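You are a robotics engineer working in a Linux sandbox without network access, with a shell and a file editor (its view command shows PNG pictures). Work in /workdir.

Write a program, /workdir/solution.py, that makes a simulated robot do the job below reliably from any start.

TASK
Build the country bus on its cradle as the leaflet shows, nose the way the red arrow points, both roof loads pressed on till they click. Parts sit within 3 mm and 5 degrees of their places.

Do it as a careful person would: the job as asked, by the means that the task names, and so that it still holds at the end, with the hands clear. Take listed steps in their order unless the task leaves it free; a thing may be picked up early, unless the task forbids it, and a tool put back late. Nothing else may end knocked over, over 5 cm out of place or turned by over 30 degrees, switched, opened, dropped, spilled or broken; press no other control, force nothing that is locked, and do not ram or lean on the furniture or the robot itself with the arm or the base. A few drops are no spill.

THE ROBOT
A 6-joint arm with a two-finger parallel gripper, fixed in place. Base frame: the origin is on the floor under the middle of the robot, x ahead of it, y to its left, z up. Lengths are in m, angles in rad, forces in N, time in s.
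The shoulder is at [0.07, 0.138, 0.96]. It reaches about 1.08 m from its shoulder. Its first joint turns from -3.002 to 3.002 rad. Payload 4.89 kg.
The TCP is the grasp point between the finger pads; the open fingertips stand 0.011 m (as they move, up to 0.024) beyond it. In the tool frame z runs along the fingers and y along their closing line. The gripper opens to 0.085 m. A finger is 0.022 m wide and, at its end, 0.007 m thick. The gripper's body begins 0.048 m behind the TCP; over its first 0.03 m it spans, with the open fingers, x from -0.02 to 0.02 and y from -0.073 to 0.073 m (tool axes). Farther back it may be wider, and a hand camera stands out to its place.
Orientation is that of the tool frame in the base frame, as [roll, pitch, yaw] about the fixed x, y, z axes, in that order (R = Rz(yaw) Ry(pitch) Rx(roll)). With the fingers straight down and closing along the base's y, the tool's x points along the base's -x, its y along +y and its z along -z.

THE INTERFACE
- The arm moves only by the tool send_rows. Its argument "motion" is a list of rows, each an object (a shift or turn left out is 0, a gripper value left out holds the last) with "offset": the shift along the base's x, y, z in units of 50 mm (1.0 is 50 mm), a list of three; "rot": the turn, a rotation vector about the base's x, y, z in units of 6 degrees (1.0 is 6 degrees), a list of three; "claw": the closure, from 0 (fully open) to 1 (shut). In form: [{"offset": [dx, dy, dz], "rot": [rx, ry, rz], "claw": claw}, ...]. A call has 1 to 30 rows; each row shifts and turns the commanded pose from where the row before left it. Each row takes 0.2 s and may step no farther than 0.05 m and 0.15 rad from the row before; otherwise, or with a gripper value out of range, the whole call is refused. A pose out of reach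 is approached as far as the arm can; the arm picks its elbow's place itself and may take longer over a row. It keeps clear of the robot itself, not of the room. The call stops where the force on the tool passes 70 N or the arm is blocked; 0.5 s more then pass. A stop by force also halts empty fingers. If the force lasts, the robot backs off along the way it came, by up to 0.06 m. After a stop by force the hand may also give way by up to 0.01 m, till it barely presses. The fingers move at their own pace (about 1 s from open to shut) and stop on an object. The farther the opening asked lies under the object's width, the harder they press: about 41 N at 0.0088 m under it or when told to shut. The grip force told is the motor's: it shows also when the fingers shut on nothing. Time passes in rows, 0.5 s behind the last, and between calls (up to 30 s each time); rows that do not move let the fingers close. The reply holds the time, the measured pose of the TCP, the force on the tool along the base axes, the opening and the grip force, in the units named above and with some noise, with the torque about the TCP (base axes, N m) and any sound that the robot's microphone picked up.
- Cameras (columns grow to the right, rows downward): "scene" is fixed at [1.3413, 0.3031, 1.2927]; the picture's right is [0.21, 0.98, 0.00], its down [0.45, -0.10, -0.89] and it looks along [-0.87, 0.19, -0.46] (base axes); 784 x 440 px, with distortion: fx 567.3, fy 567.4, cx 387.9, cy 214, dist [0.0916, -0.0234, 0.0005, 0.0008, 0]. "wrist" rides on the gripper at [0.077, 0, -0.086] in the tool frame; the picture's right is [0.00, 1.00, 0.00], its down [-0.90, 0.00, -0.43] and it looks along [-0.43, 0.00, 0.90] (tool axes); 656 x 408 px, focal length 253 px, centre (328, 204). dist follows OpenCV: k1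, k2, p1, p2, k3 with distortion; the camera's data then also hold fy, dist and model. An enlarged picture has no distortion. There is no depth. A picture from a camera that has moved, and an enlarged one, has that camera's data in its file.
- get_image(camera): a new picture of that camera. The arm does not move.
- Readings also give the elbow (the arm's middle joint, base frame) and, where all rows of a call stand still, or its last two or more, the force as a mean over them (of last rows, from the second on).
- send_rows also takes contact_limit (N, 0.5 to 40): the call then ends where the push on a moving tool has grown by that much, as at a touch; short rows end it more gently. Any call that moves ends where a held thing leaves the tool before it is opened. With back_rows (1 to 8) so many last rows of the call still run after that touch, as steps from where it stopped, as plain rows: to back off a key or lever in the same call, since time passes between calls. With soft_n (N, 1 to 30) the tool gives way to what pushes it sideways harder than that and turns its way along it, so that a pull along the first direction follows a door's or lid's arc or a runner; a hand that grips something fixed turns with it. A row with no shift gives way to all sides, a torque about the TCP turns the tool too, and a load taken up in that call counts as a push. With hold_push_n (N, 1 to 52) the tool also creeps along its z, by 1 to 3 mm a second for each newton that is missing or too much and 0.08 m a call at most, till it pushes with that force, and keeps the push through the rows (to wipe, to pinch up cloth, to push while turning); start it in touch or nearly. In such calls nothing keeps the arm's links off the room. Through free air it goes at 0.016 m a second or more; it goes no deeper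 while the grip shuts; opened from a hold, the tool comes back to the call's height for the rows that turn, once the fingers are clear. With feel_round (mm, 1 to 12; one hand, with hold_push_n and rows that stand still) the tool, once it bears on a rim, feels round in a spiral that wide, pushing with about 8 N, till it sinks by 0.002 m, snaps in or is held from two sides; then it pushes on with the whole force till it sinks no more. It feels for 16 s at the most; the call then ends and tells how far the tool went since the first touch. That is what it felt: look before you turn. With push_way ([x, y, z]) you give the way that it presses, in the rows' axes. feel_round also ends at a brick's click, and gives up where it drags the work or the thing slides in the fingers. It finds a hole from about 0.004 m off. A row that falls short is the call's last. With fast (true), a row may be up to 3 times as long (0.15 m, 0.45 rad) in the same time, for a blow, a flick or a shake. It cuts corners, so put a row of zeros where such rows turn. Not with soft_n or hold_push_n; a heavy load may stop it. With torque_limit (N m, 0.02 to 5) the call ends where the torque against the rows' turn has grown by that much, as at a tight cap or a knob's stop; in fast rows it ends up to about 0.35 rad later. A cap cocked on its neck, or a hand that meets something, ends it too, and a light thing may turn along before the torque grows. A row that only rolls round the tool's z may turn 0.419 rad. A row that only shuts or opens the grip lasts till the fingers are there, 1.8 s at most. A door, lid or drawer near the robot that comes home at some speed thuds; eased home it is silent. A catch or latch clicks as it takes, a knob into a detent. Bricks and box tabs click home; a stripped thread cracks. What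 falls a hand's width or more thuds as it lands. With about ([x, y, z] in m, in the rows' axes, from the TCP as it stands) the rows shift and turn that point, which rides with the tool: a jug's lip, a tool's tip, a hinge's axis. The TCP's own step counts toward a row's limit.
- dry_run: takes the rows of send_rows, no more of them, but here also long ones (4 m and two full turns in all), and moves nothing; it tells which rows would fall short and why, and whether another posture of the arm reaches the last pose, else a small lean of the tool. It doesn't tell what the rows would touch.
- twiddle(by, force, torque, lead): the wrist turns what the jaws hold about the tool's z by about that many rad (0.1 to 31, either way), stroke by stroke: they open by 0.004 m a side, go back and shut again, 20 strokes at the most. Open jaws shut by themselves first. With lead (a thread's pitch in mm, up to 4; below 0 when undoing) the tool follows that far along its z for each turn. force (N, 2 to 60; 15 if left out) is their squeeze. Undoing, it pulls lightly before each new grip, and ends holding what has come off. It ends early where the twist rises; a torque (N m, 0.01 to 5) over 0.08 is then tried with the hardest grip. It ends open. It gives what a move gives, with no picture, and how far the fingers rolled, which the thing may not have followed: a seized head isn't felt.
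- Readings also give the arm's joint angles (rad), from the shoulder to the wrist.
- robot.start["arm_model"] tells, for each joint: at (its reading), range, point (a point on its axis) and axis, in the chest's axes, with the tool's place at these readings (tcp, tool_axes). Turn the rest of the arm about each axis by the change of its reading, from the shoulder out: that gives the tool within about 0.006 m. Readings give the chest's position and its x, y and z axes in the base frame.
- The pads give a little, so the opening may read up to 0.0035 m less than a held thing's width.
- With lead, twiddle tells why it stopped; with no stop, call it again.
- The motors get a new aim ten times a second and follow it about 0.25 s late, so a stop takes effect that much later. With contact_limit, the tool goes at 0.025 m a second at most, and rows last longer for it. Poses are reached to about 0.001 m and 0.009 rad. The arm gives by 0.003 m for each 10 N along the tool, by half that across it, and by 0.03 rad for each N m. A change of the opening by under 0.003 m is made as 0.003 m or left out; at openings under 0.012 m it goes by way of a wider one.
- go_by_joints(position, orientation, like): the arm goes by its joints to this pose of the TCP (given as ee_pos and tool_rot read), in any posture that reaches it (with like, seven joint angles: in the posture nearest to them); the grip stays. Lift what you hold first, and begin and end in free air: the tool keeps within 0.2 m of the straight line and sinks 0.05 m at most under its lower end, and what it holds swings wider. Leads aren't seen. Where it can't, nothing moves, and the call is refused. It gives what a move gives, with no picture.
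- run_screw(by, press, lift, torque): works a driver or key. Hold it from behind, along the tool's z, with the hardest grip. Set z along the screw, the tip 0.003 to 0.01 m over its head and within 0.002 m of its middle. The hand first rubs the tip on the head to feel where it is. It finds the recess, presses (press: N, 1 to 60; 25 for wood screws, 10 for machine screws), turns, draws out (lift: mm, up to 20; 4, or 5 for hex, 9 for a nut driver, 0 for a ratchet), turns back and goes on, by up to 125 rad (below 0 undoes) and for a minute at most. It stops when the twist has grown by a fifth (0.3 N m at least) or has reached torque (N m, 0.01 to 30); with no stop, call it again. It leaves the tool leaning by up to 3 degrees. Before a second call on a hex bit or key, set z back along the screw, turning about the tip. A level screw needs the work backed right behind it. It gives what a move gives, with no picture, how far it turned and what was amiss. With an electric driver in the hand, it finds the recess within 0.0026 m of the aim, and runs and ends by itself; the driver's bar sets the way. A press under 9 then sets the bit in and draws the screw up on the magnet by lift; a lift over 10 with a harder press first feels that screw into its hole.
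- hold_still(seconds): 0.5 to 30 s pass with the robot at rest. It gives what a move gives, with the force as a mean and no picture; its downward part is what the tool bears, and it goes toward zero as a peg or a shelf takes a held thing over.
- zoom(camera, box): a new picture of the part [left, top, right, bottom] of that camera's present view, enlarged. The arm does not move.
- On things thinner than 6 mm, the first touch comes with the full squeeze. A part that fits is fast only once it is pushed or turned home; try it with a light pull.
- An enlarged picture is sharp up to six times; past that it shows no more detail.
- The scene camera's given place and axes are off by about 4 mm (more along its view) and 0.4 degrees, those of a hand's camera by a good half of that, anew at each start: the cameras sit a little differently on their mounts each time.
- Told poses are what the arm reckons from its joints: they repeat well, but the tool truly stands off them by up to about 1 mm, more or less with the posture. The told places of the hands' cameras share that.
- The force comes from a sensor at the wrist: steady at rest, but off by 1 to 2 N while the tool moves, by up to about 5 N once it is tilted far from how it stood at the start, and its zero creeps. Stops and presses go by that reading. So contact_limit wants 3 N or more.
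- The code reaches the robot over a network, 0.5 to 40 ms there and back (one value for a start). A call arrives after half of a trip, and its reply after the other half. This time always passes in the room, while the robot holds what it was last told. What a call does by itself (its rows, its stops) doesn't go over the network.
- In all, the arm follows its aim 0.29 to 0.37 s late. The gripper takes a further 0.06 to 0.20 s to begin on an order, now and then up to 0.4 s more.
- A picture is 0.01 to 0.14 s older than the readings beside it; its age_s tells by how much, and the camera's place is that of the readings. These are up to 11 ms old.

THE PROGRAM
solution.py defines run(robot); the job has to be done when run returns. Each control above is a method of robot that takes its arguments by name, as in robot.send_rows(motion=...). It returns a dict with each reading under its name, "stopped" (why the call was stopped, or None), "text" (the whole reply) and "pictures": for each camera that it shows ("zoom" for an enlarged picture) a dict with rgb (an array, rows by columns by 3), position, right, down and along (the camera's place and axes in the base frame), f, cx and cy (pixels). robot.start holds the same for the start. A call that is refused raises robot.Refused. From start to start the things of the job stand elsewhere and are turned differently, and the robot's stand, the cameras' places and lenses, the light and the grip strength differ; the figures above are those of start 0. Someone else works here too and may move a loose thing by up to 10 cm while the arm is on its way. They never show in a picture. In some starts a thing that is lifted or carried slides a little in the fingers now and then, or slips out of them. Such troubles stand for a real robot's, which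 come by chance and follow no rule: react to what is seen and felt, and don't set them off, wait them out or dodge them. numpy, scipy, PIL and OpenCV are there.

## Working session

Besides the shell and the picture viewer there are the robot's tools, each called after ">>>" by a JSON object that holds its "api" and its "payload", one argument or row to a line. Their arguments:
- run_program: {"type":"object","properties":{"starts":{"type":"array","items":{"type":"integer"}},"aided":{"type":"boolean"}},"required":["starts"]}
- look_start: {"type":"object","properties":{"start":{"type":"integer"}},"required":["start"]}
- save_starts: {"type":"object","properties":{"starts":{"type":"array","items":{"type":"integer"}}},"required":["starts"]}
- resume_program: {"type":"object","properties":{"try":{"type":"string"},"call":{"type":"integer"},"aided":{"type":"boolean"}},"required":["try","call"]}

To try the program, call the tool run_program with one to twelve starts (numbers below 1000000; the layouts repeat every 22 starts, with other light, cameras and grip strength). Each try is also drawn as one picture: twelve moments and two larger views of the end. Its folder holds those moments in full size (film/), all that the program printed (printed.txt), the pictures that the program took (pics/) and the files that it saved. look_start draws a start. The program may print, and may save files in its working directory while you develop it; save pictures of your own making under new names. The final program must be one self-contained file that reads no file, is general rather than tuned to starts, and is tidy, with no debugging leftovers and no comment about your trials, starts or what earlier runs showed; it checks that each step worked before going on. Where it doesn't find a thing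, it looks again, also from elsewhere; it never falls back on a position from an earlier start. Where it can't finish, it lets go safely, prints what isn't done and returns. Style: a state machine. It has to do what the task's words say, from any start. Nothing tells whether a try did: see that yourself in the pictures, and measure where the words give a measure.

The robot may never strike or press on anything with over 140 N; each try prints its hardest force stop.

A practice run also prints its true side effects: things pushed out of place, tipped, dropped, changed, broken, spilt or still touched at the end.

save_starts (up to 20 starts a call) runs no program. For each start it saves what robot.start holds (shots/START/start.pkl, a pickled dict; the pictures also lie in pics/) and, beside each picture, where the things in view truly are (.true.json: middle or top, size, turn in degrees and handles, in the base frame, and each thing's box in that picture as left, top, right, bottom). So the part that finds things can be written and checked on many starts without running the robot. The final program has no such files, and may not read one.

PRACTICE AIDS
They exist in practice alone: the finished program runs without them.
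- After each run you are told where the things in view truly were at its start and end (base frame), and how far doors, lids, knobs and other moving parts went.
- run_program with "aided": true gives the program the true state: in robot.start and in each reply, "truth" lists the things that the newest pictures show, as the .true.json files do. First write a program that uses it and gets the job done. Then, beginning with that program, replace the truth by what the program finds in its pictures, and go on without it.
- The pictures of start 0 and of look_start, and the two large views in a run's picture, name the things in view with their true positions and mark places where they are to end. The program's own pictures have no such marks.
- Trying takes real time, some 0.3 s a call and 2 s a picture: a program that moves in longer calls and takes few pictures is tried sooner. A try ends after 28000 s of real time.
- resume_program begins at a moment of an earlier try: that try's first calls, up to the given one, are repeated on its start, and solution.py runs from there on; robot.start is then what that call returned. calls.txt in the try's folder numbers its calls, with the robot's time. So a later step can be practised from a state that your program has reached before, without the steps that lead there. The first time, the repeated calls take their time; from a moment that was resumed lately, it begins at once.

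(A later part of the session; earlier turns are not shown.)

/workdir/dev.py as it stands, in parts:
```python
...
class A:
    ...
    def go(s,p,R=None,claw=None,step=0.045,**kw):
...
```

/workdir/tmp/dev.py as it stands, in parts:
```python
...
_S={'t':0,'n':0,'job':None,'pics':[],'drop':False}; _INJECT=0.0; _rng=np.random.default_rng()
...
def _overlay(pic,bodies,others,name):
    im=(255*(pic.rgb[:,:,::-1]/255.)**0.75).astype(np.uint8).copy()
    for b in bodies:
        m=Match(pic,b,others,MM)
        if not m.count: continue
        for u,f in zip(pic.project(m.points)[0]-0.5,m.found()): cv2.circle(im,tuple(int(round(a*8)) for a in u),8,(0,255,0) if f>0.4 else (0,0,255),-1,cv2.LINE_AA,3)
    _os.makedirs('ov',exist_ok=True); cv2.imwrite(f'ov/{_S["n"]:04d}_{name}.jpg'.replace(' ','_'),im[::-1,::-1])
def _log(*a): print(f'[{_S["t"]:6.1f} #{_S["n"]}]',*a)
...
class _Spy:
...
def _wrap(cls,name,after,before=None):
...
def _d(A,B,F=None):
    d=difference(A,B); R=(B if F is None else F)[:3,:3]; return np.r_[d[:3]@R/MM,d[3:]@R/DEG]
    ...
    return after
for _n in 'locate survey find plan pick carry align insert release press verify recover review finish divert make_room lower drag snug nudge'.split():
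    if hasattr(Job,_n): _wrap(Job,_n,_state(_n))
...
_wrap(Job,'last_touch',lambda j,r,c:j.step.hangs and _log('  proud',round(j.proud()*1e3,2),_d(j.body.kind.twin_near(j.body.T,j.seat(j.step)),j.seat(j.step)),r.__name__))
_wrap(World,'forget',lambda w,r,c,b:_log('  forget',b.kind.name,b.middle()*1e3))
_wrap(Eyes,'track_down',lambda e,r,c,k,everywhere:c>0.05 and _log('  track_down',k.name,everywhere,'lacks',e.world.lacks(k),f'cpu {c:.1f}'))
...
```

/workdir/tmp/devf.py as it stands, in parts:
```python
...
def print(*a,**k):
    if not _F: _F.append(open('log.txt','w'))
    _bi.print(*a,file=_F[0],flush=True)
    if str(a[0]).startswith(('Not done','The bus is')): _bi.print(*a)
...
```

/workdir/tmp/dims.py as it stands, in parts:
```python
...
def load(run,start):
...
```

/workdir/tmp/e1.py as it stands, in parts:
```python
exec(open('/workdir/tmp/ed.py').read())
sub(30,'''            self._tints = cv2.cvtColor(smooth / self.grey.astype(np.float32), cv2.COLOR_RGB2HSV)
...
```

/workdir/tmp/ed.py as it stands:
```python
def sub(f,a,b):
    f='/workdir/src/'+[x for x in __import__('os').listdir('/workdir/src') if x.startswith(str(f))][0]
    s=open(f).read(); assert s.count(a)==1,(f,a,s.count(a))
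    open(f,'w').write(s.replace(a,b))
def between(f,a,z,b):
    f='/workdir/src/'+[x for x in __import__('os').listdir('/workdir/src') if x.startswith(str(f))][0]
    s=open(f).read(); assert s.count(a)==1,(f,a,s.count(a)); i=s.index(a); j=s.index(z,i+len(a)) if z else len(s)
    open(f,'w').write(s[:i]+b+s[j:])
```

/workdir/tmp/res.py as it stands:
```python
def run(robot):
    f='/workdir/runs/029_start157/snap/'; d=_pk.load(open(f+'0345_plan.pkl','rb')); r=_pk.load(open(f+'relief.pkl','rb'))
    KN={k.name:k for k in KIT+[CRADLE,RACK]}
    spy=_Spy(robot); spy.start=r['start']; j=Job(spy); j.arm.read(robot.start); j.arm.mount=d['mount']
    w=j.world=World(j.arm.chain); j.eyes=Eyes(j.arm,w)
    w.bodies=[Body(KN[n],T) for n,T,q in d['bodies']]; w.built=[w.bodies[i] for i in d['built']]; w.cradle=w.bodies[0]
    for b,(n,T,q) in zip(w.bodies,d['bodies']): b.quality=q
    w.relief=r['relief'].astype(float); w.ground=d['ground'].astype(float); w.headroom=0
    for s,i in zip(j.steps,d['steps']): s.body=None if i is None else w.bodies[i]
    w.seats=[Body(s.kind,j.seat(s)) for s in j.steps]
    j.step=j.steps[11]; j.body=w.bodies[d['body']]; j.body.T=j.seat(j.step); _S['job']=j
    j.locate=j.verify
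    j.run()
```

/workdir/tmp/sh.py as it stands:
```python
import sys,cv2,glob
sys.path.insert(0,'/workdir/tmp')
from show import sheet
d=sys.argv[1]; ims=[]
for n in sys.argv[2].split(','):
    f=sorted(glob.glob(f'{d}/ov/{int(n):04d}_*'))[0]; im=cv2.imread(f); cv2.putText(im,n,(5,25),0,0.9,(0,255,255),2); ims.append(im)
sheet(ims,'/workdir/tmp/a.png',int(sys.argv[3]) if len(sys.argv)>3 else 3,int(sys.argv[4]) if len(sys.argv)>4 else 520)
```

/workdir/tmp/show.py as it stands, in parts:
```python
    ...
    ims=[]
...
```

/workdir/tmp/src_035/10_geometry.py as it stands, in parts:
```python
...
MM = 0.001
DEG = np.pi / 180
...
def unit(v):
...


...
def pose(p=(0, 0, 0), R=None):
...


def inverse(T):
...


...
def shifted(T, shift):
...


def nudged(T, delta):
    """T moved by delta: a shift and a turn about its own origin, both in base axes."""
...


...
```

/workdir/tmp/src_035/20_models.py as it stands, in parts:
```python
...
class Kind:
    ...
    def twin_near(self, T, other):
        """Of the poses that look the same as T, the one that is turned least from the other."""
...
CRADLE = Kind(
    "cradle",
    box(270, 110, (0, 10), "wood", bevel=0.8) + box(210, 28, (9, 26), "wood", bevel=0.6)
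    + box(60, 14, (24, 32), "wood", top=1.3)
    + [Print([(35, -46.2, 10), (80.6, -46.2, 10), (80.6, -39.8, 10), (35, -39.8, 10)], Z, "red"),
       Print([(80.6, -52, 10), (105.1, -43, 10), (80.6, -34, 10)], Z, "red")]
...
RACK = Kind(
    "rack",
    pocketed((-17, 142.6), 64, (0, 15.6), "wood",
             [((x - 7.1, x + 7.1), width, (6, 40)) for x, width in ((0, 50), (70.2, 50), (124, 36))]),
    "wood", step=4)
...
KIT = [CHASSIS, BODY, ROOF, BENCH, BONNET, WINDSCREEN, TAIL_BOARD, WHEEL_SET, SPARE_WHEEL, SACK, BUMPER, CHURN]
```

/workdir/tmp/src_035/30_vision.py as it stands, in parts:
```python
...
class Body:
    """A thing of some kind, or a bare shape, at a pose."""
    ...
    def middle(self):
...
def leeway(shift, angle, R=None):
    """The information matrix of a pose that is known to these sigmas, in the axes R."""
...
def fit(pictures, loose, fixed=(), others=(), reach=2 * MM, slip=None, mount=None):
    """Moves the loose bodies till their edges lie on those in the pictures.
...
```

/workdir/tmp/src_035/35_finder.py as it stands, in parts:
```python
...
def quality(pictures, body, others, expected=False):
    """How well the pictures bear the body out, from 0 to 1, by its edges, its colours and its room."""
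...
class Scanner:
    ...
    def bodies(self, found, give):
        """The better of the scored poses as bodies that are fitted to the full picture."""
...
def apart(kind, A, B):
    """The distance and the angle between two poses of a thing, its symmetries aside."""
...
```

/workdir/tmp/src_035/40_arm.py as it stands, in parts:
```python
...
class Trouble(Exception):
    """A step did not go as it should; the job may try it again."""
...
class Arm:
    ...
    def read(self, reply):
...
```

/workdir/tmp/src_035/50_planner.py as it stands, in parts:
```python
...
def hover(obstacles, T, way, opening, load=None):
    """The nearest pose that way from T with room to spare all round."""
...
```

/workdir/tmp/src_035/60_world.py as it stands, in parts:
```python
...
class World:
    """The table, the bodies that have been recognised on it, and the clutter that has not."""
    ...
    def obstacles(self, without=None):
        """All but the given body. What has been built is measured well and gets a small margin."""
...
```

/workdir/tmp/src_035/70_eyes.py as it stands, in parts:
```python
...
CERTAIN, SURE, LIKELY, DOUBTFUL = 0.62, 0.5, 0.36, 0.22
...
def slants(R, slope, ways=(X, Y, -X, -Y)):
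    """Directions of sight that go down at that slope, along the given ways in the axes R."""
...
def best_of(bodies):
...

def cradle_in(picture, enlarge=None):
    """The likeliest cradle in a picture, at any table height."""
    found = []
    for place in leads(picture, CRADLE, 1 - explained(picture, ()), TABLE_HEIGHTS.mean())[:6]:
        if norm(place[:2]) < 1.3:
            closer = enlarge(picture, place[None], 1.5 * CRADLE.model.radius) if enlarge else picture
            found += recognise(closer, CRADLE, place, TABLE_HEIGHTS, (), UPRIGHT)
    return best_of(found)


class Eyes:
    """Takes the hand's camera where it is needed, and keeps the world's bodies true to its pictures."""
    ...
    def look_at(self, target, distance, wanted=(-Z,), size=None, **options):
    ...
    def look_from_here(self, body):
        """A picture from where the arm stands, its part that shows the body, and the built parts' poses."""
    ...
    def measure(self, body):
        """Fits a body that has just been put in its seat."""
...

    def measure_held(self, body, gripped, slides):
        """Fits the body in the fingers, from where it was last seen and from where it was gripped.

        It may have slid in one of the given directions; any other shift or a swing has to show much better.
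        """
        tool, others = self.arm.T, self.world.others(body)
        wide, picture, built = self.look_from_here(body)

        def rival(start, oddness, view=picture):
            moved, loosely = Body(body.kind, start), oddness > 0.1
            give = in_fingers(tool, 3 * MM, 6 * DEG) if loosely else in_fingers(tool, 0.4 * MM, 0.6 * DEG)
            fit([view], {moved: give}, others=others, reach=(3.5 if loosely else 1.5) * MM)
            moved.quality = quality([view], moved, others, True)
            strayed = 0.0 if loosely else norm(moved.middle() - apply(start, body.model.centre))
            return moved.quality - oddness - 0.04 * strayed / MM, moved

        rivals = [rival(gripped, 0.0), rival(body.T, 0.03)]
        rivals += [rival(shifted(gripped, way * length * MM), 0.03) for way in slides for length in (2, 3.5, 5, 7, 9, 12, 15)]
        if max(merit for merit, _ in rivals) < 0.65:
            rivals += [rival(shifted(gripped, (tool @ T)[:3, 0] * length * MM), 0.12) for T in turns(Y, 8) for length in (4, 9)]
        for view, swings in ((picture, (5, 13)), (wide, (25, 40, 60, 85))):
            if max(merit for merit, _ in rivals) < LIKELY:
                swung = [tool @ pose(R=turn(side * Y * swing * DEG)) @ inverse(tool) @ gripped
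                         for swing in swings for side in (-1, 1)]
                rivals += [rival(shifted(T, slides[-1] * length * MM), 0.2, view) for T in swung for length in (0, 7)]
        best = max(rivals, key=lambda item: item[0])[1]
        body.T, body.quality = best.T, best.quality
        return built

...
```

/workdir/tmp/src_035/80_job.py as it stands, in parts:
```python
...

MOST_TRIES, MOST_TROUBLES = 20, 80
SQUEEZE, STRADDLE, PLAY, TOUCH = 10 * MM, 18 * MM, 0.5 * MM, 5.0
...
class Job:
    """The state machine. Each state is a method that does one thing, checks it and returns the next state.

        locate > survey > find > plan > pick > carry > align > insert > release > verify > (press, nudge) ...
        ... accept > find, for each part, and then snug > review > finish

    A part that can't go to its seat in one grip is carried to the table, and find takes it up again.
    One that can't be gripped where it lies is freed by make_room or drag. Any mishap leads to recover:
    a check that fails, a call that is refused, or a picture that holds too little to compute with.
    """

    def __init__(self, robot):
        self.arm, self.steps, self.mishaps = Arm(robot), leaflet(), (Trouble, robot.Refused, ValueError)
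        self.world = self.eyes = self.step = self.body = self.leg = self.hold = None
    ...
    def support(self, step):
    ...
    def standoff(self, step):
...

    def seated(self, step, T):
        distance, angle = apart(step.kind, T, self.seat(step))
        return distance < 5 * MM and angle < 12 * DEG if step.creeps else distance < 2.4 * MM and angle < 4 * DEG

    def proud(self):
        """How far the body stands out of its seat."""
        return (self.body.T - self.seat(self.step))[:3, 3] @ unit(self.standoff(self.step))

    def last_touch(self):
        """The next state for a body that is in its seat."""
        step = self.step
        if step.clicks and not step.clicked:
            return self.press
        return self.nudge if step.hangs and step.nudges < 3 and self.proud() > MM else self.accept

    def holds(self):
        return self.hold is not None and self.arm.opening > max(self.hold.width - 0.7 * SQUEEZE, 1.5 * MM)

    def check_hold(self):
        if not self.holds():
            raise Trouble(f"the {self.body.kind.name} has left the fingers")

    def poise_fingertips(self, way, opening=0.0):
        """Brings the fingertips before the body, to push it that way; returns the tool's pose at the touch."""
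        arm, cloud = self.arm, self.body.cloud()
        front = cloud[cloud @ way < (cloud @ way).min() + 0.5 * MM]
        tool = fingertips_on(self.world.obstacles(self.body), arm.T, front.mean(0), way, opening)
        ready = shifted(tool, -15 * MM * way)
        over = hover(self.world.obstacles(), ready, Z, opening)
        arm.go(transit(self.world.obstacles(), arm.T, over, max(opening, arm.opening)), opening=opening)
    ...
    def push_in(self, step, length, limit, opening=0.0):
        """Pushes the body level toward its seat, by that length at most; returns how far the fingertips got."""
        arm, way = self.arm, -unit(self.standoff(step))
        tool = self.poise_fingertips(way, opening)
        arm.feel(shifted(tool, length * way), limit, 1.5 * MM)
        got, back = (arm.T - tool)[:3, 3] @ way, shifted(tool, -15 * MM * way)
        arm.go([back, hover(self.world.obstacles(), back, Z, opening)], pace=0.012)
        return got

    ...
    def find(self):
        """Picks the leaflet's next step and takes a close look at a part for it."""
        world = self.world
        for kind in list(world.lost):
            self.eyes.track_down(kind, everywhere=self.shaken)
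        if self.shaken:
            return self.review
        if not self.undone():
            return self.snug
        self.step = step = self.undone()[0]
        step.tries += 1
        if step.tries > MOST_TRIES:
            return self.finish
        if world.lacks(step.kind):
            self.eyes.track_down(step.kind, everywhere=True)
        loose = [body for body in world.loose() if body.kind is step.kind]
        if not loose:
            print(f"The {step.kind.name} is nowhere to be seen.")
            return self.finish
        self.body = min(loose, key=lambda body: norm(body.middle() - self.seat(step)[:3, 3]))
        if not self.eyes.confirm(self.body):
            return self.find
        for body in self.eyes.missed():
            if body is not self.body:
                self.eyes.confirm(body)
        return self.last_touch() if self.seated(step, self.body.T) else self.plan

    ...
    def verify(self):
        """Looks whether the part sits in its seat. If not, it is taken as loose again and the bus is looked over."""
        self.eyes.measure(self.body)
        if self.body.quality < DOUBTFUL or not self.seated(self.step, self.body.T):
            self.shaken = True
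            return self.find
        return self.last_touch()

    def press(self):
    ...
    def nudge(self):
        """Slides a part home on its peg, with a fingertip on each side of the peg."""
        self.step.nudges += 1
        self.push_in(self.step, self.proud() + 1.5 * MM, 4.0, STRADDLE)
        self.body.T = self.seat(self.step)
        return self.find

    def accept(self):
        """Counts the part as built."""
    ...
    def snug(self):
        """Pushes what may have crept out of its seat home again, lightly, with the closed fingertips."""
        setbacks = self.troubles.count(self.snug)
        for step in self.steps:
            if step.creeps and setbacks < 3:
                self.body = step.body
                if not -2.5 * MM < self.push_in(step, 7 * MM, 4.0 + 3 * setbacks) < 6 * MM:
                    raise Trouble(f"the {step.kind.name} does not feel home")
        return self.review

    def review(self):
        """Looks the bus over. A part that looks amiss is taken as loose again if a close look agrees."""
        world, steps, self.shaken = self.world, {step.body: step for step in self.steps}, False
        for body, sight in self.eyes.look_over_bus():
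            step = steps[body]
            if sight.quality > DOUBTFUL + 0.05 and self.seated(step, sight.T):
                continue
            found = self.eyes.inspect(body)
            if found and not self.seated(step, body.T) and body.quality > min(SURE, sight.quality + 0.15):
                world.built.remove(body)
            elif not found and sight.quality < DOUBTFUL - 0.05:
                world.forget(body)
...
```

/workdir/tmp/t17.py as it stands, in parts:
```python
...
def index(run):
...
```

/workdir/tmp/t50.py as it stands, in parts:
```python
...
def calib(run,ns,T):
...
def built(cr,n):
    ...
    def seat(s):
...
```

```bash
cd /workdir && cat > tmp/callno.py <<'EOF'
import sys,glob,os
run=sys.argv[1]; C=[l.split() for l in open(run+'/calls.txt')]
G=[c for c in C if c[3]=='get_image']
P=sorted(int(os.path.basename(f).split('_')[0]) for f in glob.glob(run+'/pics/*.json') if 'zoom' not in f); P=[p for p in P if p>0]
print(len(G),len(P))
for g,p in zip(G,P):
    if int(sys.argv[2])<=p<=int(sys.argv[3]): print('pic',p,'call',g[0],g[1])
EOF
python3 tmp/callno.py runs/035_start211 560 620; python3 tmp/callno.py runs/035_start203 480 520; tail -22 runs/035_start203/calls.txt | tr '\n' ';'; ls runs/033_start189/snap runs/029_start159/snap | grep -E "plan|relief|:" | tr '\n' ' '; cat tmp/ed.py; cat src/60_world.py
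```

```text
246 246
pic 562 call 517 678.8
pic 565 call 520 687.9
pic 572 call 527 701.1
pic 575 call 530 704.5
pic 581 call 535 711.8
pic 584 call 538 715.9
pic 587 call 541 722.0
pic 593 call 547 733.9
pic 596 call 550 736.6
pic 602 call 556 743.7
pic 606 call 559 749.9
pic 609 call 562 753.1
pic 612 call 565 756.3
pic 615 call 568 759.5
pic 618 call 571 763.0
108 108
pic 480 call 435 638.6
pic 485 call 440 645.2
pic 493 call 447 655.7
pic 502 call 456 676.4
pic 505 call 459 679.6
pic 508 call 462 682.8
pic 511 call 465 686.0
446 655.6 s send_rows;447 655.7 s get_image;448 655.7 s zoom;449 659.4 s send_rows;450 660.5 s send_rows;451 662.1 s send_rows;452 665.6 s send_rows;453 667.5 s send_rows;454 674.3 s send_rows;455 676.3 s send_rows;456 676.4 s get_image;457 676.4 s zoom;458 679.5 s send_rows;459 679.6 s get_image;460 679.6 s zoom;461 682.7 s send_rows;462 682.8 s get_image;463 682.8 s zoom;464 685.9 s send_rows;465 686.0 s get_image;466 686.0 s zoom;467 689.1 s send_rows;runs/029_start159/snap: 0104_plan.pkl 0125_plan.pkl 0145_plan.pkl 0167_plan.pkl 0189_plan.pkl 0215_plan.pkl 0236_plan.pkl 0256_plan.pkl 0278_plan.pkl 0298_plan.pkl 0321_plan.pkl 0341_plan.pkl 0362_plan.pkl 0382_plan.pkl 0409_plan.pkl relief.pkl runs/033_start189/snap: 0157_plan.pkl 0178_plan.pkl 0200_plan.pkl 0220_plan.pkl 0240_plan.pkl 0254_plan.pkl 0275_plan.pkl 0296_plan.pkl 0316_plan.pkl 0336_plan.pkl 0356_plan.pkl 0379_plan.pkl 0399_plan.pkl 0417_plan.pkl 0448_plan.pkl 0468_plan.pkl 0495_plan.pkl 0513_plan.pkl relief.pkl def sub(f,a,b):
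    f='/workdir/src/'+[x for x in __import__('os').listdir('/workdir/src') if x.startswith(str(f))][0]
    s=open(f).read(); assert s.count(a)==1,(f,a,s.count(a))
    open(f,'w').write(s.replace(a,b))
def between(f,a,z,b):
    f='/workdir/src/'+[x for x in __import__('os').listdir('/workdir/src') if x.startswith(str(f))][0]
    s=open(f).read(); assert s.count(a)==1,(f,a,s.count(a)); i=s.index(a); j=s.index(z,i+len(a)) if z else len(s)
    open(f,'w').write(s[:i]+b+s[j:])


# ---------------------------------------------------------------- what is known of the table

# The corners of the area round the cradle that the survey sees well, and how tall a thing on the table may be.
WORK_AREA = np.array([(-0.58, -0.40), (0.64, 0.40)])
TALLEST = 0.29


class World:
    """The table, the bodies that have been recognised on it, and the clutter that has not."""

    def __init__(self, chain):
        self.chain, self.cradle, self.bodies = chain, None, []
        self.relief, self.ground = np.zeros((0, 3)), np.zeros((0, 3))
        self.headroom, self._clutter = TALLEST, None
        self.built, self.lost, self.seats = [], {}, []

    @property
    def table(self):
        return self.cradle.T[2, 3]

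    def add(self, body):
        self.bodies.append(body)
        self.account_for(body.cloud())

    def forget(self, body):
        """Drops a body that is not where it was, and notes where to begin looking for it."""
        self.bodies.remove(body)
        self.lost[body.kind] = body.middle()
        if body in self.built:
            self.built.remove(body)

    def loose(self):
        return [body for body in self.bodies if body.kind in KIT and body not in self.built]

    def lacks(self, kind):
        return sum(body.kind is kind for body in self.bodies) < kind.count

    def others(self, body):
        return [other for other in self.bodies if other is not body]

    def open_seats(self, kind):
        """Bodies of the kind as they would stand in those of its seats that are not yet filled."""
        seats = [Body(kind, seat.T) for seat in self.seats if seat.kind is kind]
        return [seat for seat in seats if not any(seat.cuts(body) for body in self.built if body.kind is kind)]

    def account_for(self, cloud):
        """Notes that a known thing has stood there, so that its place is table and not clutter."""
        self.ground = np.vstack([self.ground, cloud[::7]])
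        self._clutter = None

    def add_relief(self, points):
        local = apply(inverse(self.cradle.T), points)
        self.relief = np.vstack([self.relief, points[(local[:, 2] > 12 * MM) & (np.abs(local[:, :2]) < 0.8).all(1)]])
        self._clutter = None

    def clutter(self):
        """Columns of points under the relief that no known thing accounts for, and the space that is not surveyed."""
        if self._clutter is None:
            strange = cKDTree(self.ground[:, :2]).query(self.relief[:, :2], distance_upper_bound=0.02)[0] > 18 * MM
            local = apply(inverse(self.cradle.T), self.relief[strange])
            self._clutter = apply(self.cradle.T, np.vstack([columns(local), unsurveyed()]))
        return self._clutter

    def tall_clutter(self):
        """A search tree of the clutter that stands higher than any part."""
        clutter = self.clutter()
        tops = cKDTree(clutter[clutter[:, 2] > self.table + 100 * MM, :2])
        return cKDTree(clutter[tops.query(clutter[:, :2])[0] < MM])

    def obstacles(self, without=None):
        """All but the given body. What has been built is measured well and gets a small margin."""
        clouds = [(body.cloud(), 1.0 * MM if body in self.built else 2 * MM) for body in self.others(without)]
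        clouds.append((self.clutter(), 5 * MM))
        return Obstacles(self.chain, self.table + self.headroom, np.vstack([cloud for cloud, _ in clouds]),
                         np.concatenate([np.full(len(cloud), margin) for cloud, margin in clouds]))

    def in_work_area(self, place):
        local = apply(inverse(self.cradle.T), place)[:2]
        return (WORK_AREA[0] < local).all() and (local < WORK_AREA[1]).all()

    def levels(self, place, eye, without=None):
        """The heights of the table and of the upward faces on which a thing seen at that place may lie."""
        heights = [self.table]
        for body in self.others(without):
            skin = apply(body.T, body.model.skin[body.model.skin_normals @ body.T[2, :3] > 0.95])
            aside = [np.linalg.norm(np.cross(skin + 15 * MM * Z - place, way), axis=1) for way in (Z, unit(eye - place))]
            near = skin[np.minimum(*aside) < 15 * MM, 2]
            for height in np.sort(near):
                if np.sum(np.abs(near - height) < MM) > 5 and np.abs(np.array(heights) - height).min() > 4 * MM:
                    heights.append(height)
        return heights

    def within_table(self, places):
        """How far the places lie inside the part of the table on which things have been seen."""
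        outline = ConvexHull(self.ground[:, :2]).equations
        return -(places[:, :2] @ outline[:, :2].T + outline[:, 2]).max(1)

    def free_spots(self, body, count):
        """The roomiest places on the table that are in easy reach."""
        low, high, radius = self.ground.min(0), self.ground.max(0), body.model.radius
        spots = np.array(list(itertools.product(np.arange(low[0], high[0], 0.015), np.arange(low[1], high[1], 0.015))))
        within_table = self.within_table(spots)
        room = cKDTree(self.obstacles(body).points[:, :2]).query(spots)[0]
        away = np.linalg.norm(spots - self.chain.base[:2], axis=1)
        merit = (np.minimum(room - radius, 0.09) + 0.3 * np.minimum(within_table - radius, 0.02)
                 - 0.5 * np.maximum(np.abs(away - EASY_REACH) - 0.1, 0)
                 - 0.05 * np.linalg.norm(spots - body.middle()[:2], axis=1))
        merit[(room < min(radius, 35 * MM)) | (within_table < min(radius, 35 * MM) / 2)] = -np.inf
        chosen = []
        while len(chosen) < count and np.isfinite(merit.max()):
            chosen.append(spots[np.argmax(merit)])
            merit[np.linalg.norm(spots - chosen[-1], axis=1) < 0.08] = -np.inf
        return chosen


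def unsurveyed():
    """Points on a wall and a lid that shut off the table beyond each end of the work area."""
    section = [(0.0, height) for height in np.arange(0, TALLEST, 0.015)] + [(out, TALLEST) for out in np.arange(0, 0.3, 0.015)]
    return np.array([(end + np.sign(end) * out, y, height)
                     for end in WORK_AREA[:, 0] for y in np.arange(*WORK_AREA[:, 1], 0.015) for out, height in section])


def whole_board(points, part):
    """If the part is flat and leans, points all over its plane: as far along as the others go on, and as tall as can be."""
    flat = part
    for tolerance in (40 * MM, 20 * MM, 10 * MM, 6 * MM):
        middle, normal = flat.mean(0), np.linalg.eigh(np.cov(flat.T))[1][:, 0]
        flat = part[np.abs((part - middle) @ normal) < tolerance]
        if len(flat) < len(part) / 2:
            return part[:0]
    if not 0.2 < abs(normal[2]) < 0.8:
        return part[:0]
    along, step = unit(np.cross(Z, normal)), 4 * MM
    up, on = np.cross(normal, along), (np.abs((points - middle) @ normal) < 6 * MM) & (points[:, 2] > 25 * MM)
    places, counts = np.unique(np.round((points[on] - middle) @ along / step), return_counts=True)
    places = places[counts >= np.median(counts) / 10] * step
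    stretch = min(np.split(places, np.flatnonzero(np.diff(places) > 60 * MM) + 1), key=lambda run: np.abs(run).min())
    grid = itertools.product(np.arange(stretch[0], stretch[-1] + step, step), np.arange(0, TALLEST, step) - middle[2])
    return middle + np.array(list(grid)) @ [along, up / up[2]]


def columns(points):
    """Fills the space under the points, without specks, and with the whole of each board that shows in part."""
    cell, half = 8 * MM, 101

    def cells_of(places):
        return (np.floor(places[:, :2] / cell).astype(int) + half).clip(0, 2 * half - 1)

    top = np.zeros((2 * half, 2 * half), np.float32)
    voxels, counts = np.unique(np.c_[cells_of(points), np.round(points[:, 2] / cell)].astype(int), axis=0, return_counts=True)
    np.maximum.at(top, tuple(voxels[counts >= 4, :2].T), voxels[counts >= 4, 2] * cell)
    labels, _ = ndimage.label(ndimage.binary_dilation(top > 0))
    area, tallest = np.bincount(labels[top > 0], minlength=labels.max() + 1), np.zeros(labels.max() + 1)
    np.maximum.at(tallest, labels, top)
    top[(area < np.where(tallest < 30 * MM, 16, 6))[labels]] = 0
    top = ndimage.grey_closing(top, 5)
    tall = top > 85 * MM
    labels, _ = ndimage.label(ndimage.binary_dilation(tall, iterations=2))
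    for label in np.flatnonzero(np.bincount(labels[tall], minlength=1) > 20):
        board = whole_board(points, points[labels[tuple(cells_of(points).T)] == label])
        np.maximum.at(top, tuple(cells_of(board).T), board[:, 2])
    cells = np.argwhere(top > 0)
    heights = top[tuple(cells.T)]
    return np.vstack([np.c_[(cells + 0.5 - half) * cell, heights - drop][heights > drop] for drop in np.arange(0, 0.4, 0.025)])
```

```bash
cd /workdir && cat > tmp/e60.py <<'EOF'
exec(open('/workdir/tmp/ed.py').read())
sub(70,'''    def measure_held(self, body, gripped, slides):''','''    def measure_on_peg(self, body, out):
        """Looks from the side at a body that hangs on a peg, and fits it wherever it sits along the way out."""
        with contextlib.suppress(NoWay):
            self.look_at(body.middle(), 0.19, slants(self.world.cradle.T, 1.0, (Y, -Y)), 0.03)
        picture, others = self.look_from_here(body)[1], self.world.others(body)
        rivals = [Body(body.kind, shifted(body.T, out * length * MM)) for length in (-1, 0.5, 2, 3.5, 5, 7)]
        for rival in rivals:
            fit([picture], {rival: leeway(MM, 3 * DEG)}, others=others, reach=MM)
            rival.quality = quality([picture], rival, others, True)
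        body.T, body.quality = best_of(rivals).T, best_of(rivals).quality

    def measure_held(self, body, gripped, slides):''')
sub(80,'MOST_TRIES, MOST_TROUBLES = 20, 80','MOST_TRIES, MOST_NUDGES, MOST_TROUBLES = 20, 6, 80')
sub(80,'''        ... accept > find, for each part, and then snug > review > finish
''','''        ... accept > find, for each part, and then snug > check_peg > review > finish
''')
between(80,'    def seated(self, step, T):','    def holds(self):','''    def seated(self, step, T):
        """Whether the step's part is in its seat at that pose, or so nearly that the push to come will do the rest."""
        distance, angle = apart(step.kind, T, self.seat(step))
        if step.creeps or step.hangs and step.nudges < MOST_NUDGES:
            return distance < 5 * MM and angle < 12 * DEG
        return distance < 2.4 * MM and angle < 4 * DEG

    def proud(self):
        """How far the body stands out of its seat."""
        return (self.body.T - self.seat(self.step))[:3, 3] @ unit(self.standoff(self.step))

    def sits(self):
        """Looks whether the body is in its seat."""
        if self.step.hangs:
            self.eyes.measure_on_peg(self.body, unit(self.standoff(self.step)))
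        else:
            self.eyes.measure(self.body)
        return self.body.quality > DOUBTFUL and self.seated(self.step, self.body.T)

    def wants_nudge(self):
        return self.step.hangs and self.step.nudges < MOST_NUDGES and self.proud() > 1.4 * MM

    def last_touch(self):
        """The next state for a body that is in its seat."""
        if self.step.clicks and not self.step.clicked:
            return self.press
        return self.nudge if self.wants_nudge() else self.accept

''')
sub(80,'''        arm.go([back, hover(self.world.obstacles(), back, Z, opening)], pace=0.012)
''','''        arm.go([back], pace=2 * MM)
        arm.go([hover(self.world.obstacles(), back, Z, opening)], pace=0.012)
''')
sub(80,'''        if self.shaken:
            return self.review
''','''        if self.shaken:
            return self.check_peg
''')
sub(80,'''        self.eyes.measure(self.body)
        if self.body.quality < DOUBTFUL or not self.seated(self.step, self.body.T):
            self.shaken = True
            return self.find
        return self.last_touch()
''','''        if self.sits():
            return self.last_touch()
        self.shaken = True
        return self.find
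''')
sub(80,'''        """Slides a part home on its peg, with a fingertip on each side of the peg."""
''','''        """Slides a part home on its peg, with a fingertip on each side of the peg; that also rights a leaning board."""
''')
sub(80,'''        self.body.T = self.seat(self.step)
        return self.find

    def accept''','''        self.body.T = self.seat(self.step)
        return self.verify

    def accept''')
sub(80,'''                    raise Trouble(f"the {step.kind.name} does not feel home")
        return self.review
''','''                    raise Trouble(f"the {step.kind.name} does not feel home")
        return self.check_peg

    def check_peg(self):
        """Looks again at what hangs on a peg: it may have slid out, or have tipped the board that bears it."""
        for step in self.steps:
            if step.hangs and step.body in self.world.built:
                self.step, self.body = step, step.body
                if self.sits() and self.wants_nudge():
                    self.world.built.remove(self.body)
                    return self.nudge
                self.body.T = self.seat(step)
        return self.review
''')
EOF
python3 tmp/e60.py && python3 - <<'EOF'
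s=open('/workdir/tmp/dev.py').read()
s=s.replace("lower drag snug nudge'","lower drag snug nudge check_peg'")
s=s.replace("_wrap(World,'forget'","""def _peg(e,r,c,b,out):
    j=_S['job']; _log('  on peg',_d(b.kind.twin_near(b.T,j.seat(j.step)),j.seat(j.step)),f'q {b.quality:.2f} cpu {c:.1f}'); _overlay(_S['pic'],[b]+[o for o in e.world.built if o is not b],e.world.bodies,'peg')
_wrap(Eyes,'measure_on_peg',_peg)
_wrap(World,'forget'""")
open('/workdir/tmp/dev.py','w').write(s)
EOF
cat > tmp/mkres.py <<'EOF'
# usage: mkres.py run calibpics cradle_xy snapdir snapfile n_built state  -> writes tmp/res2.py
import sys; A=sys.argv[1:]; sys.argv.append('x')
exec(open('/workdir/tmp/t50.py').read())
run=A[0]; mount,cr=calib(run,tuple(map(int,A[1].split(','))),pose([*map(float,A[2].split(',')),.74]))
open('/workdir/tmp/res2.py','w').write(open('/workdir/tmp/dev.py').read()+f'''
def run(robot):
    f='/workdir/{A[3]}/snap/'; d=_pk.load(open(f+'{A[4]}','rb')); r=_pk.load(open(f+'relief.pkl','rb'))
    KN={{k.name:k for k in KIT+[CRADLE,RACK]}}
    spy=_Spy(robot); spy.start=r['start']; j=Job(spy); j.arm.read(robot.start); j.arm.mount=np.array({mount.tolist()})
    w=j.world=World(j.arm.chain); j.eyes=Eyes(j.arm,w); w.cradle=Body(CRADLE,np.array({cr.T.tolist()}))
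    n={A[5]}; w.bodies=[w.cradle]
    for s in j.steps[:n]: s.body=Body(s.kind,j.seat(s)); s.clicked=True; w.bodies.append(s.body)
    w.built=list(w.bodies); left=[s.kind for s in j.steps[n:]]+[RACK]
    w.bodies+=[Body(KN[k],T) for k,T,q in d['bodies'] if KN[k] in left]
    for b in w.bodies: b.quality=.7
    w.relief=r['relief'].astype(float); w.ground=d['ground'].astype(float); w.headroom=0
    w.seats=[Body(s.kind,j.seat(s)) for s in j.steps]
    j.step=j.steps[n-1]; j.body=j.step.body; _S['job']=j; print('cradle',w.cradle.T[:3,3],d['bodies'][0][1][:3,3])
    if '{A[6]}'=='verify': w.built.remove(j.body); j.step.body=None
    j.locate=j.{A[6]}
    j.run()
''')
EOF
OMP_NUM_THREADS=1 python3 tmp/mkres.py runs/035_start211 165,169,172,176 .33,.675 runs/033_start189 0417_plan.pkl 12 verify && ./build.sh tmp/res2.py; cat build.sh; python3 -c "
import pickle
for f in ('0399','0417','0448','0468'):
    d=pickle.load(open('/workdir/runs/033_start189/snap/%s_plan.pkl'%f,'rb')); print(f,d['step'].index(True),d['bodies'][0][1][:3,3])"
```

```text
2785 solution.py
#!/bin/bash
# usage: build.sh [extra.py]  -> solution.py from src/*.py (+ an extra dev file)
cd /workdir
cat src/[0-9]*.py > solution.py
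if [ -n "$1" ]; then printf '\n\n' >> solution.py; cat "$1" >> solution.py; fi
python3 -m py_compile solution.py && wc -l solution.py
0399 11 [0.33066612 0.67453405 0.73957281]
0417 11 [0.33066612 0.67453405 0.73957281]
0448 12 [0.33066612 0.67453405 0.73957281]
0468 13 [0.33066612 0.67453405 0.73957281]
```

>>> {"api": "resume_program", "payload": {
  "try": "035_start211",
  "call": 534
}}

```text
start 211: the program ran to its end; ended at 914 s after 129 calls; force stops 0; side effects: none; picture: runs/036_start211/film.png
truly, at the start (base frame, m): bus chassis middle [0.327, 0.573, 0.759], turned -3.0 degrees; wheel set middle [0.058, 0.475, 0.76], turned -178.0 degrees; wheel set middle [0.077, 0.585, 0.76], turned -58.0 degrees; bus bumper middle [0.251, 0.471, 0.747], turned -157.0 degrees; bus bonnet middle [0.094, 0.78, 0.754], turned 15.0 degrees; bus body middle [0.763, 0.678, 0.755], turned -80.0 degrees; bus bench middle [0.504, 0.481, 0.761], turned -135.0 degrees; bus bench middle [0.386, 0.505, 0.761], turned 76.0 degrees; bus bench middle [0.432, 0.769, 0.761], turned -76.0 degrees; windscreen panel middle [0.523, 0.665, 0.78], turned 0.0 degrees; tail board middle [0.609, 0.779, 0.774], turned -51.0 degrees; spare wheel middle [0.622, 0.841, 0.755], turned -31.0 degrees; bus roof middle [-0.006, 0.741, 0.753], turned 88.0 degrees; toy milk churn middle [0.503, 0.789, 0.753], turned 51.0 degrees; toy coffee sack middle [0.499, 0.575, 0.757], turned -72.0 degrees; baluster middle [-0.082, 0.71, 0.765], turned 0.0 degrees
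truly, at the end (base frame, m): bus chassis middle [0.33, 0.675, 0.785], turned 0.0 degrees; wheel set middle [0.415, 0.674, 0.776], turned 179.0 degrees; wheel set middle [0.262, 0.676, 0.776], turned 180.0 degrees; bus bumper middle [0.441, 0.674, 0.784], turned 0.0 degrees; bus bonnet middle [0.418, 0.674, 0.811], turned 0.0 degrees; bus body middle [0.3, 0.675, 0.812], turned 0.0 degrees; bus bench middle [0.342, 0.675, 0.827], turned 0.0 degrees; bus bench middle [0.258, 0.675, 0.827], turned 0.0 degrees; bus bench middle [0.299, 0.675, 0.827], turned 0.0 degrees; windscreen panel middle [0.379, 0.675, 0.84], turned 0.0 degrees; tail board middle [0.212, 0.675, 0.84], turned 0.0 degrees; spare wheel middle [0.209, 0.675, 0.833], turned 0.0 degrees; bus roof middle [0.299, 0.676, 0.881], turned 0.0 degrees; toy milk churn middle [0.329, 0.676, 0.898], turned -113.0 degrees; toy coffee sack middle [0.259, 0.676, 0.897], turned 145.0 degrees; leaflet middle [0.291, 0.956, 0.873], turned 4.0 degrees
The bus is built.
```

```bash
cd /workdir; grep -vE "review (chassis|wheel|bench|bonnet|bumper)" runs/036_start211/log.txt | cut -c1-170 | head -70; ls runs/036_start211/ov | grep peg; python3 tmp/sh.py runs/036_start211 $(ls runs/036_start211/ov | grep peg | cut -c1-4 | sed 's/^0*//' | paste -sd,) 2 780
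```

```text
cradle [0.33 0.67 0.74] [0.33 0.67 0.74]
[ 716.5 #4]   on peg [-2.37 -0.42 -0.28 -0.   -3.24 -0.37] q 0.22 cpu 0.6
[ 716.5 #4]   proud 2.37 [-2.37 -0.42 -0.28 -0.   -3.24 -0.37] nudge
[ 716.5 #4] verify spare wheel -> nudge cpu 0.6 [-2.37 -0.42 -0.28 -0.   -3.24 -0.37] q 0.22
[ 731.8 #10] nudge spare wheel -> verify cpu 0.1 (True, array([-0.71, -0.06,  0.17]))
[ 734.5 #14]   on peg [ 1.1  -0.05 -0.2  -0.    0.38  0.33] q 0.96 cpu 0.4
[ 734.5 #14]   proud -1.1 [ 1.1  -0.05 -0.2  -0.    0.38  0.33] accept
[ 734.5 #14] verify spare wheel -> accept cpu 0.5 [ 1.1  -0.05 -0.2  -0.    0.38  0.33] q 0.96
The spare wheel is in place.
[ 738.7 #17]   inspect roof True q 0.80 [ -5.62 741.85 752.55] up [0. 0. 1.] cpu 0.6
[ 738.7 #17] plan roof -> pick cpu 0.5 w58 c0.5+0.6+0.0 lean 0>0 open 72 seat=True
[ 748.9 #23] pick roof -> carry cpu 0.1 opening 58.1 of 58.0
[ 754.5 #26]   held q 0.73 [ 0.35  0.22 -0.04  0.09  0.19 -0.14] slip [0. 0. 0.] cpu 0.6
[ 757.0 #29]   held q 0.73 [ 0.08  0.25 -0.19  0.06  0.16 -0.16] slip [0. 0. 0.] cpu 0.6
[ 759.9 #30]    stop: row 7: touch 5.0 F [0.6 0.2 0.3] w 0.0581 
[ 759.9 #30] insert roof -> release cpu 0.0 [0.16 0.48 0.16 0.15 0.04 0.13]
[ 763.0 #34] verify roof -> accept cpu 0.3 [0.24 0.53 0.45 0.31 0.18 0.14] q 0.76
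The roof is in place.
[ 767.4 #37]   inspect sack True q 0.71 [500.44 575.32 757.07] up [0. 0. 1.] cpu 0.5
[ 767.4 #37] plan sack -> pick cpu 1.9 w36 c0.2+0.1+0.0 lean 0>0 open 50 seat=True
[ 779.1 #43] pick sack -> carry cpu 0.1 opening 35.3 of 36.0
[ 786.0 #46]   held q 0.63 [-0.26  0.01 -0.19  0.02  0.07 -0.  ] slip [-0.1   0.03 -0.17] cpu 1.0
[ 789.1 #49]   held q 0.56 [-0.02 -0.25 -0.02 -0.02 -0.06  0.  ] slip [-0.01  0.16 -0.06] cpu 1.0
[ 792.3 #50]    stop: row 8: touch 5.0 F [ 0.3 -0.1  0.7] w 0.0353 
[ 792.3 #50] insert sack -> release cpu 0.0 [-0.12  0.57  1.3  -0.25  0.08 -0.  ]
[ 795.4 #54] verify sack -> press cpu 0.4 [-0.11  0.52  1.4  -0.2  -0.02 -0.  ] q 0.78
[ 803.6 #58]    stop: row 12: touch 15 F [ 0.5 -0.3  1.2] w 0.0 ['heard: snap']
[ 805.3 #59] press sack -> verify cpu 0.1 
[ 805.3 #61] verify sack -> accept cpu 0.4 [ 0.24  0.6   0.86 -0.27 -0.01 -0.  ] q 0.84
The sack is in place.
[ 810.1 #64]   inspect churn True q 0.77 [503.85 788.78 751.58] up [ 1. -0.  0.] cpu 0.3
[ 810.1 #64] plan churn -> pick cpu 3.4 w26 c0.2+0.0+0.0 lean 0>0 open 40 seat=False
[ 823.3 #70] pick churn -> carry cpu 0.1 opening 25.9 of 26.0
[ 829.1 #73]   held q 0.66 [-0.63  0.17 -0.86 -0.   -0.7   0.06] slip [ 0.15  0.06 -0.04] cpu 0.5
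[ 831.6 #76]   held q 0.78 [-0.44  0.02 -1.01 -0.   -0.73  0.12] slip [0.1  0.05 0.02] cpu 0.3
[ 833.5 #77] insert churn -> release cpu 0.0 [-0.42  0.09 -0.73  0.    0.1  -0.17]
[ 836.5 #79] release churn -> find cpu 0.0 
[ 838.6 #82]   inspect churn True q 0.68 [504.53 510.11 752.06] up [ 1.   -0.01  0.  ] cpu 0.3
[ 838.6 #82] plan churn -> pick cpu 2.6 w26 c1.0+2.1+1.1 lean 50>40 open 40 seat=True
[ 852.0 #88] pick churn -> carry cpu 0.1 opening 24.0 of 26.0
[ 858.6 #91]   held q 0.79 [ 0.16 -0.13  0.16 -0.02 -0.01  0.02] slip [-0.13 -0.13 -0.04] cpu 0.7
[ 861.4 #94]   held q 0.77 [ 0.15  0.05  0.12 -0.   -0.06  0.  ] slip [-0.02 -0.07 -0.19] cpu 0.7
[ 864.5 #95]    stop: row 9: touch 5.0 F [ 1.6 -0.9  0.4] w 0.024 
[ 864.5 #95] insert churn -> release cpu 0.0 [-0.34  0.31  1.05 -0.18  0.03 -0.04]
[ 867.9 #99] verify churn -> press cpu 0.4 [-0.14  0.6   1.05 -0.21  0.07 -0.  ] q 0.67
[ 876.8 #103]    stop: row 12: touch 15 F [ 0.1 -0.1  1.3] w 0.0 ['heard: snap']
[ 878.4 #104] press churn -> verify cpu 0.1 
[ 878.4 #106] verify churn -> accept cpu 0.4 [ 0.28  0.62  0.76  0.13  0.1  -0.  ] q 0.68
The churn is in place.
[ 878.4 #106] find churn -> snug cpu 0.0 
[ 888.1 #110]    stop: row 13: touch 4.0 F [1.4 1.  0.3] w 0.0 
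[ 892.2 #112] snug churn -> check_peg cpu 0.1 (False, array([-6.26,  0.18, -0.98]))
[ 897.2 #116]   on peg [ 0.39 -0.25 -0.41 -0.    0.72  0.96] q 0.96 cpu 0.6
[ 897.2 #116] check_peg spare wheel -> review cpu 0.7 
[ 910.8 #128]   review body [0.26 0.26 0.5  0.42 0.12 0.05] q 0.46
[ 910.8 #128]   review tail board [0.5  0.53 0.29 0.04 0.04 0.17] q 0.54
[ 910.8 #128]   review windscreen [ 0.4   0.31 -0.31  0.09  0.02  0.2 ] q 0.59
[ 910.8 #128]   review spare wheel [ 0.53  0.5  -0.94 -0.    0.04  0.19] q 0.87
[ 910.8 #128]   review roof [-0.18  0.7  -0.29 -0.22  0.07 -0.05] q 0.77
[ 910.8 #128]   review sack [-0.05  0.67  0.56 -0.33 -0.01 -0.  ] q 0.64
[ 910.8 #128]   review churn [-0.06  0.62 -0.06 -0.16 -0.03 -0.  ] q 0.69
[ 910.8 #128] review spare wheel -> finish cpu 2.0 
The bus is built.
[ 913.9 #129] finish spare wheel -> None cpu 0.0 
0004_peg.jpg
0014_peg.jpg
0116_peg.jpg
```

View /workdir/tmp/a.png

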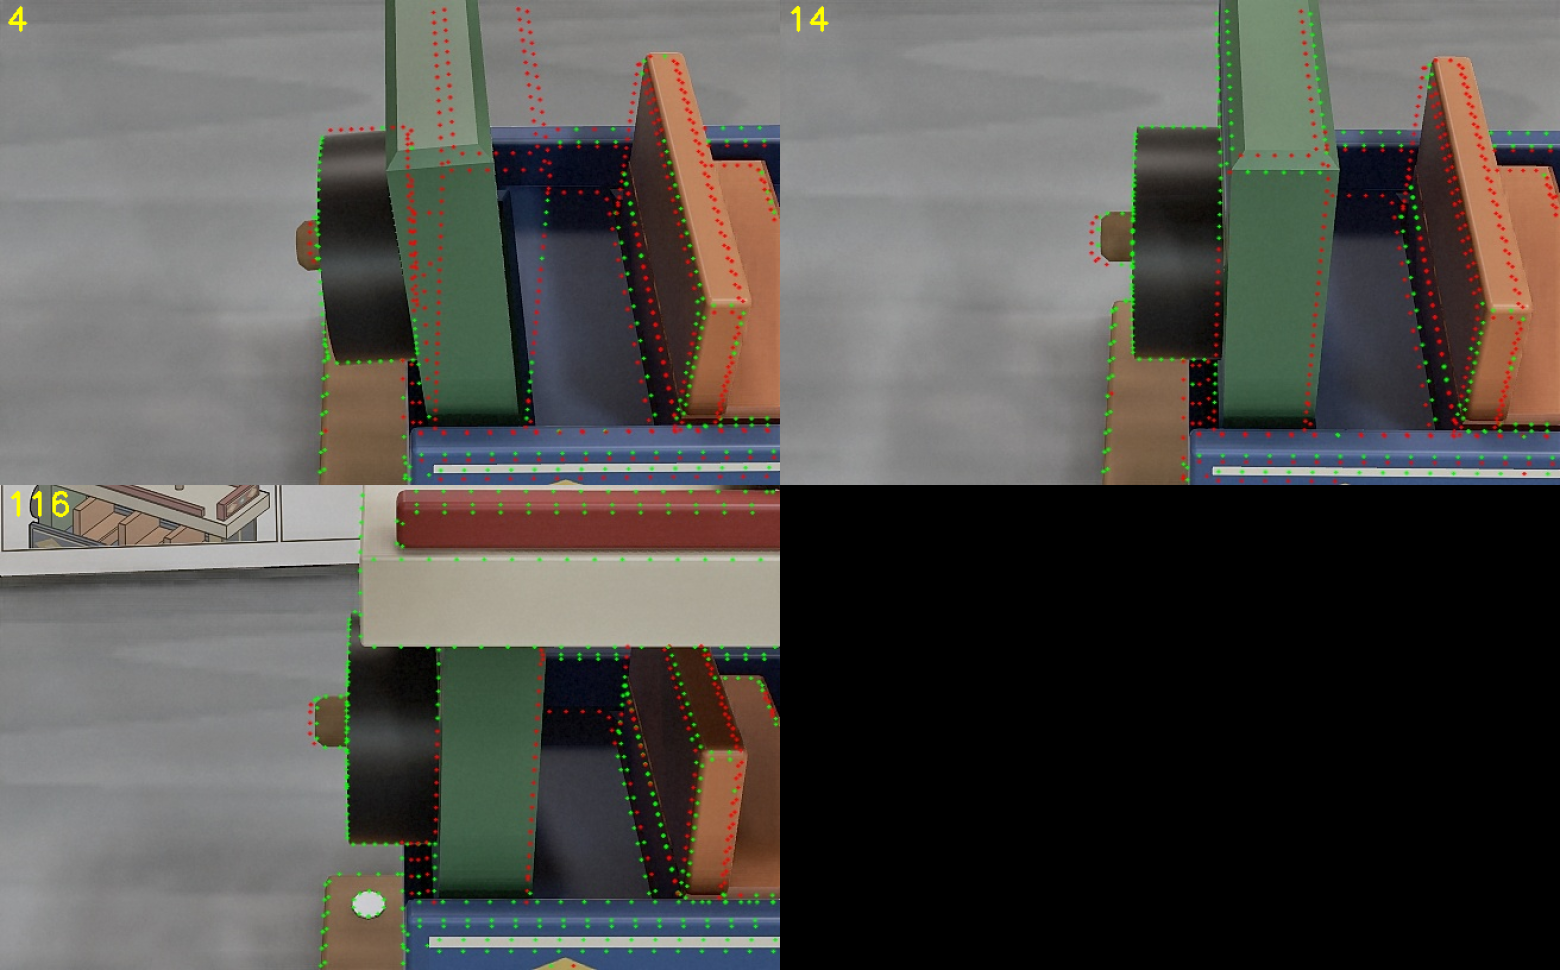

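```bash
cd /workdir && cat > tmp/e61.py <<'EOF'
exec(open('/workdir/tmp/ed.py').read())
between(70,'    def measure_on_peg(self, body, out):','    def measure_held(','''    def measure_on_peg(self, body, board, out):
        """Looks from the side at a body that hangs on a board. The board may lean, and the body slide, the way out."""
        world = self.world
        with contextlib.suppress(NoWay):
            self.look_at(body.middle(), 0.19, slants(world.cradle.T, 1.0, (Y, -Y)), 0.03)
        picture = self.look_from_here(body)[1]
        leans = [nudged(board.T, np.r_[0, 0, 0, np.cross(Z, out) * angle * DEG]) for angle in (0, 2, 4, 6)]
        leaning = best_fit(picture, board.kind, leans, world.others(board))
        slides = [shifted(leaning.T @ inverse(board.T) @ body.T, out * length * MM) for length in (-1, 0.5, 2, 3.5, 5, 7)]
        hung = best_fit(picture, body.kind, slides, [leaning if other is board else other for other in world.others(body)])
        body.T, body.quality = hung.T, hung.quality

''')
sub(70,'''def cradle_in(picture, enlarge=None):''','''def best_fit(picture, kind, starts, others):
    """The body that shows best, of those fitted closely round the given poses."""
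    rivals = [Body(kind, T) for T in starts]
    for rival in rivals:
        fit([picture], {rival: leeway(MM, 2 * DEG)}, others=others, reach=MM)
        rival.quality = quality([picture], rival, others, True)
    return best_of(rivals)


def cradle_in(picture, enlarge=None):''')
sub(80,'self.eyes.measure_on_peg(self.body, unit(self.standoff(self.step)))','self.eyes.measure_on_peg(self.body, self.support(self.step), unit(self.standoff(self.step)))')
EOF
python3 tmp/e61.py; grep -n "def nudged" -A5 src/10_geometry.py; sed -i 's/def _peg(e,r,c,b,out)/def _peg(e,r,c,b,board,out)/' tmp/dev.py
OMP_NUM_THREADS=1 python3 tmp/mkres.py runs/035_start211 165,169,172,176 .33,.675 runs/033_start189 0417_plan.pkl 12 verify && sed -i 's/^    j.locate=j.verify/    j.locate=j.verify; j.accept=lambda:None/' tmp/res2.py && ./build.sh tmp/res2.py
```

```text
60:def nudged(T, delta):
61-    """T moved by delta: a shift and a turn about its own origin, both in base axes."""
62-    return pose(T[:3, 3] + delta[:3], turn(delta[3:]) @ T[:3, :3])
63-
64-
65-def difference(A, B):
2795 solution.py
```

>>> {"api": "resume_program", "payload": {
  "try": "035_start211",
  "call": 534
}}

```text
start 211: the program ran to its end; ended at 734 s after 14 calls; force stops 0; side effects: none; picture: runs/037_start211/film.png
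truly, at the start (base frame, m): bus chassis middle [0.327, 0.573, 0.759], turned -3.0 degrees; wheel set middle [0.058, 0.475, 0.76], turned -178.0 degrees; wheel set middle [0.077, 0.585, 0.76], turned -58.0 degrees; bus bumper middle [0.251, 0.471, 0.747], turned -157.0 degrees; bus bonnet middle [0.094, 0.78, 0.754], turned 15.0 degrees; bus body middle [0.763, 0.678, 0.755], turned -80.0 degrees; bus bench middle [0.504, 0.481, 0.761], turned -135.0 degrees; bus bench middle [0.386, 0.505, 0.761], turned 76.0 degrees; bus bench middle [0.432, 0.769, 0.761], turned -76.0 degrees; windscreen panel middle [0.523, 0.665, 0.78], turned 0.0 degrees; tail board middle [0.609, 0.779, 0.774], turned -51.0 degrees; spare wheel middle [0.622, 0.841, 0.755], turned -31.0 degrees; bus roof middle [-0.006, 0.741, 0.753], turned 88.0 degrees; toy milk churn middle [0.503, 0.789, 0.753], turned 51.0 degrees; toy coffee sack middle [0.499, 0.575, 0.757], turned -72.0 degrees; baluster middle [-0.082, 0.71, 0.765], turned 0.0 degrees
truly, at the end (base frame, m): bus chassis middle [0.331, 0.675, 0.785], turned 0.0 degrees; wheel set middle [0.416, 0.674, 0.776], turned 179.0 degrees; wheel set middle [0.263, 0.676, 0.776], turned 180.0 degrees; bus bumper middle [0.442, 0.674, 0.784], turned 0.0 degrees; bus bonnet middle [0.418, 0.674, 0.811], turned 0.0 degrees; bus body middle [0.3, 0.675, 0.812], turned 0.0 degrees; bus bench middle [0.342, 0.674, 0.827], turned 0.0 degrees; bus bench middle [0.258, 0.675, 0.827], turned 0.0 degrees; bus bench middle [0.3, 0.674, 0.827], turned 0.0 degrees; windscreen panel middle [0.379, 0.674, 0.84], turned 0.0 degrees; tail board middle [0.213, 0.675, 0.84], turned 0.0 degrees; spare wheel middle [0.21, 0.675, 0.833], turned 0.0 degrees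; bus roof middle [-0.006, 0.741, 0.753], turned 88.0 degrees; toy coffee sack middle [0.499, 0.575, 0.757], turned -72.0 degrees; leaflet middle [0.291, 0.956, 0.873], turned 4.0 degrees; baluster middle [-0.082, 0.71, 0.765], turned 0.0 degrees
```

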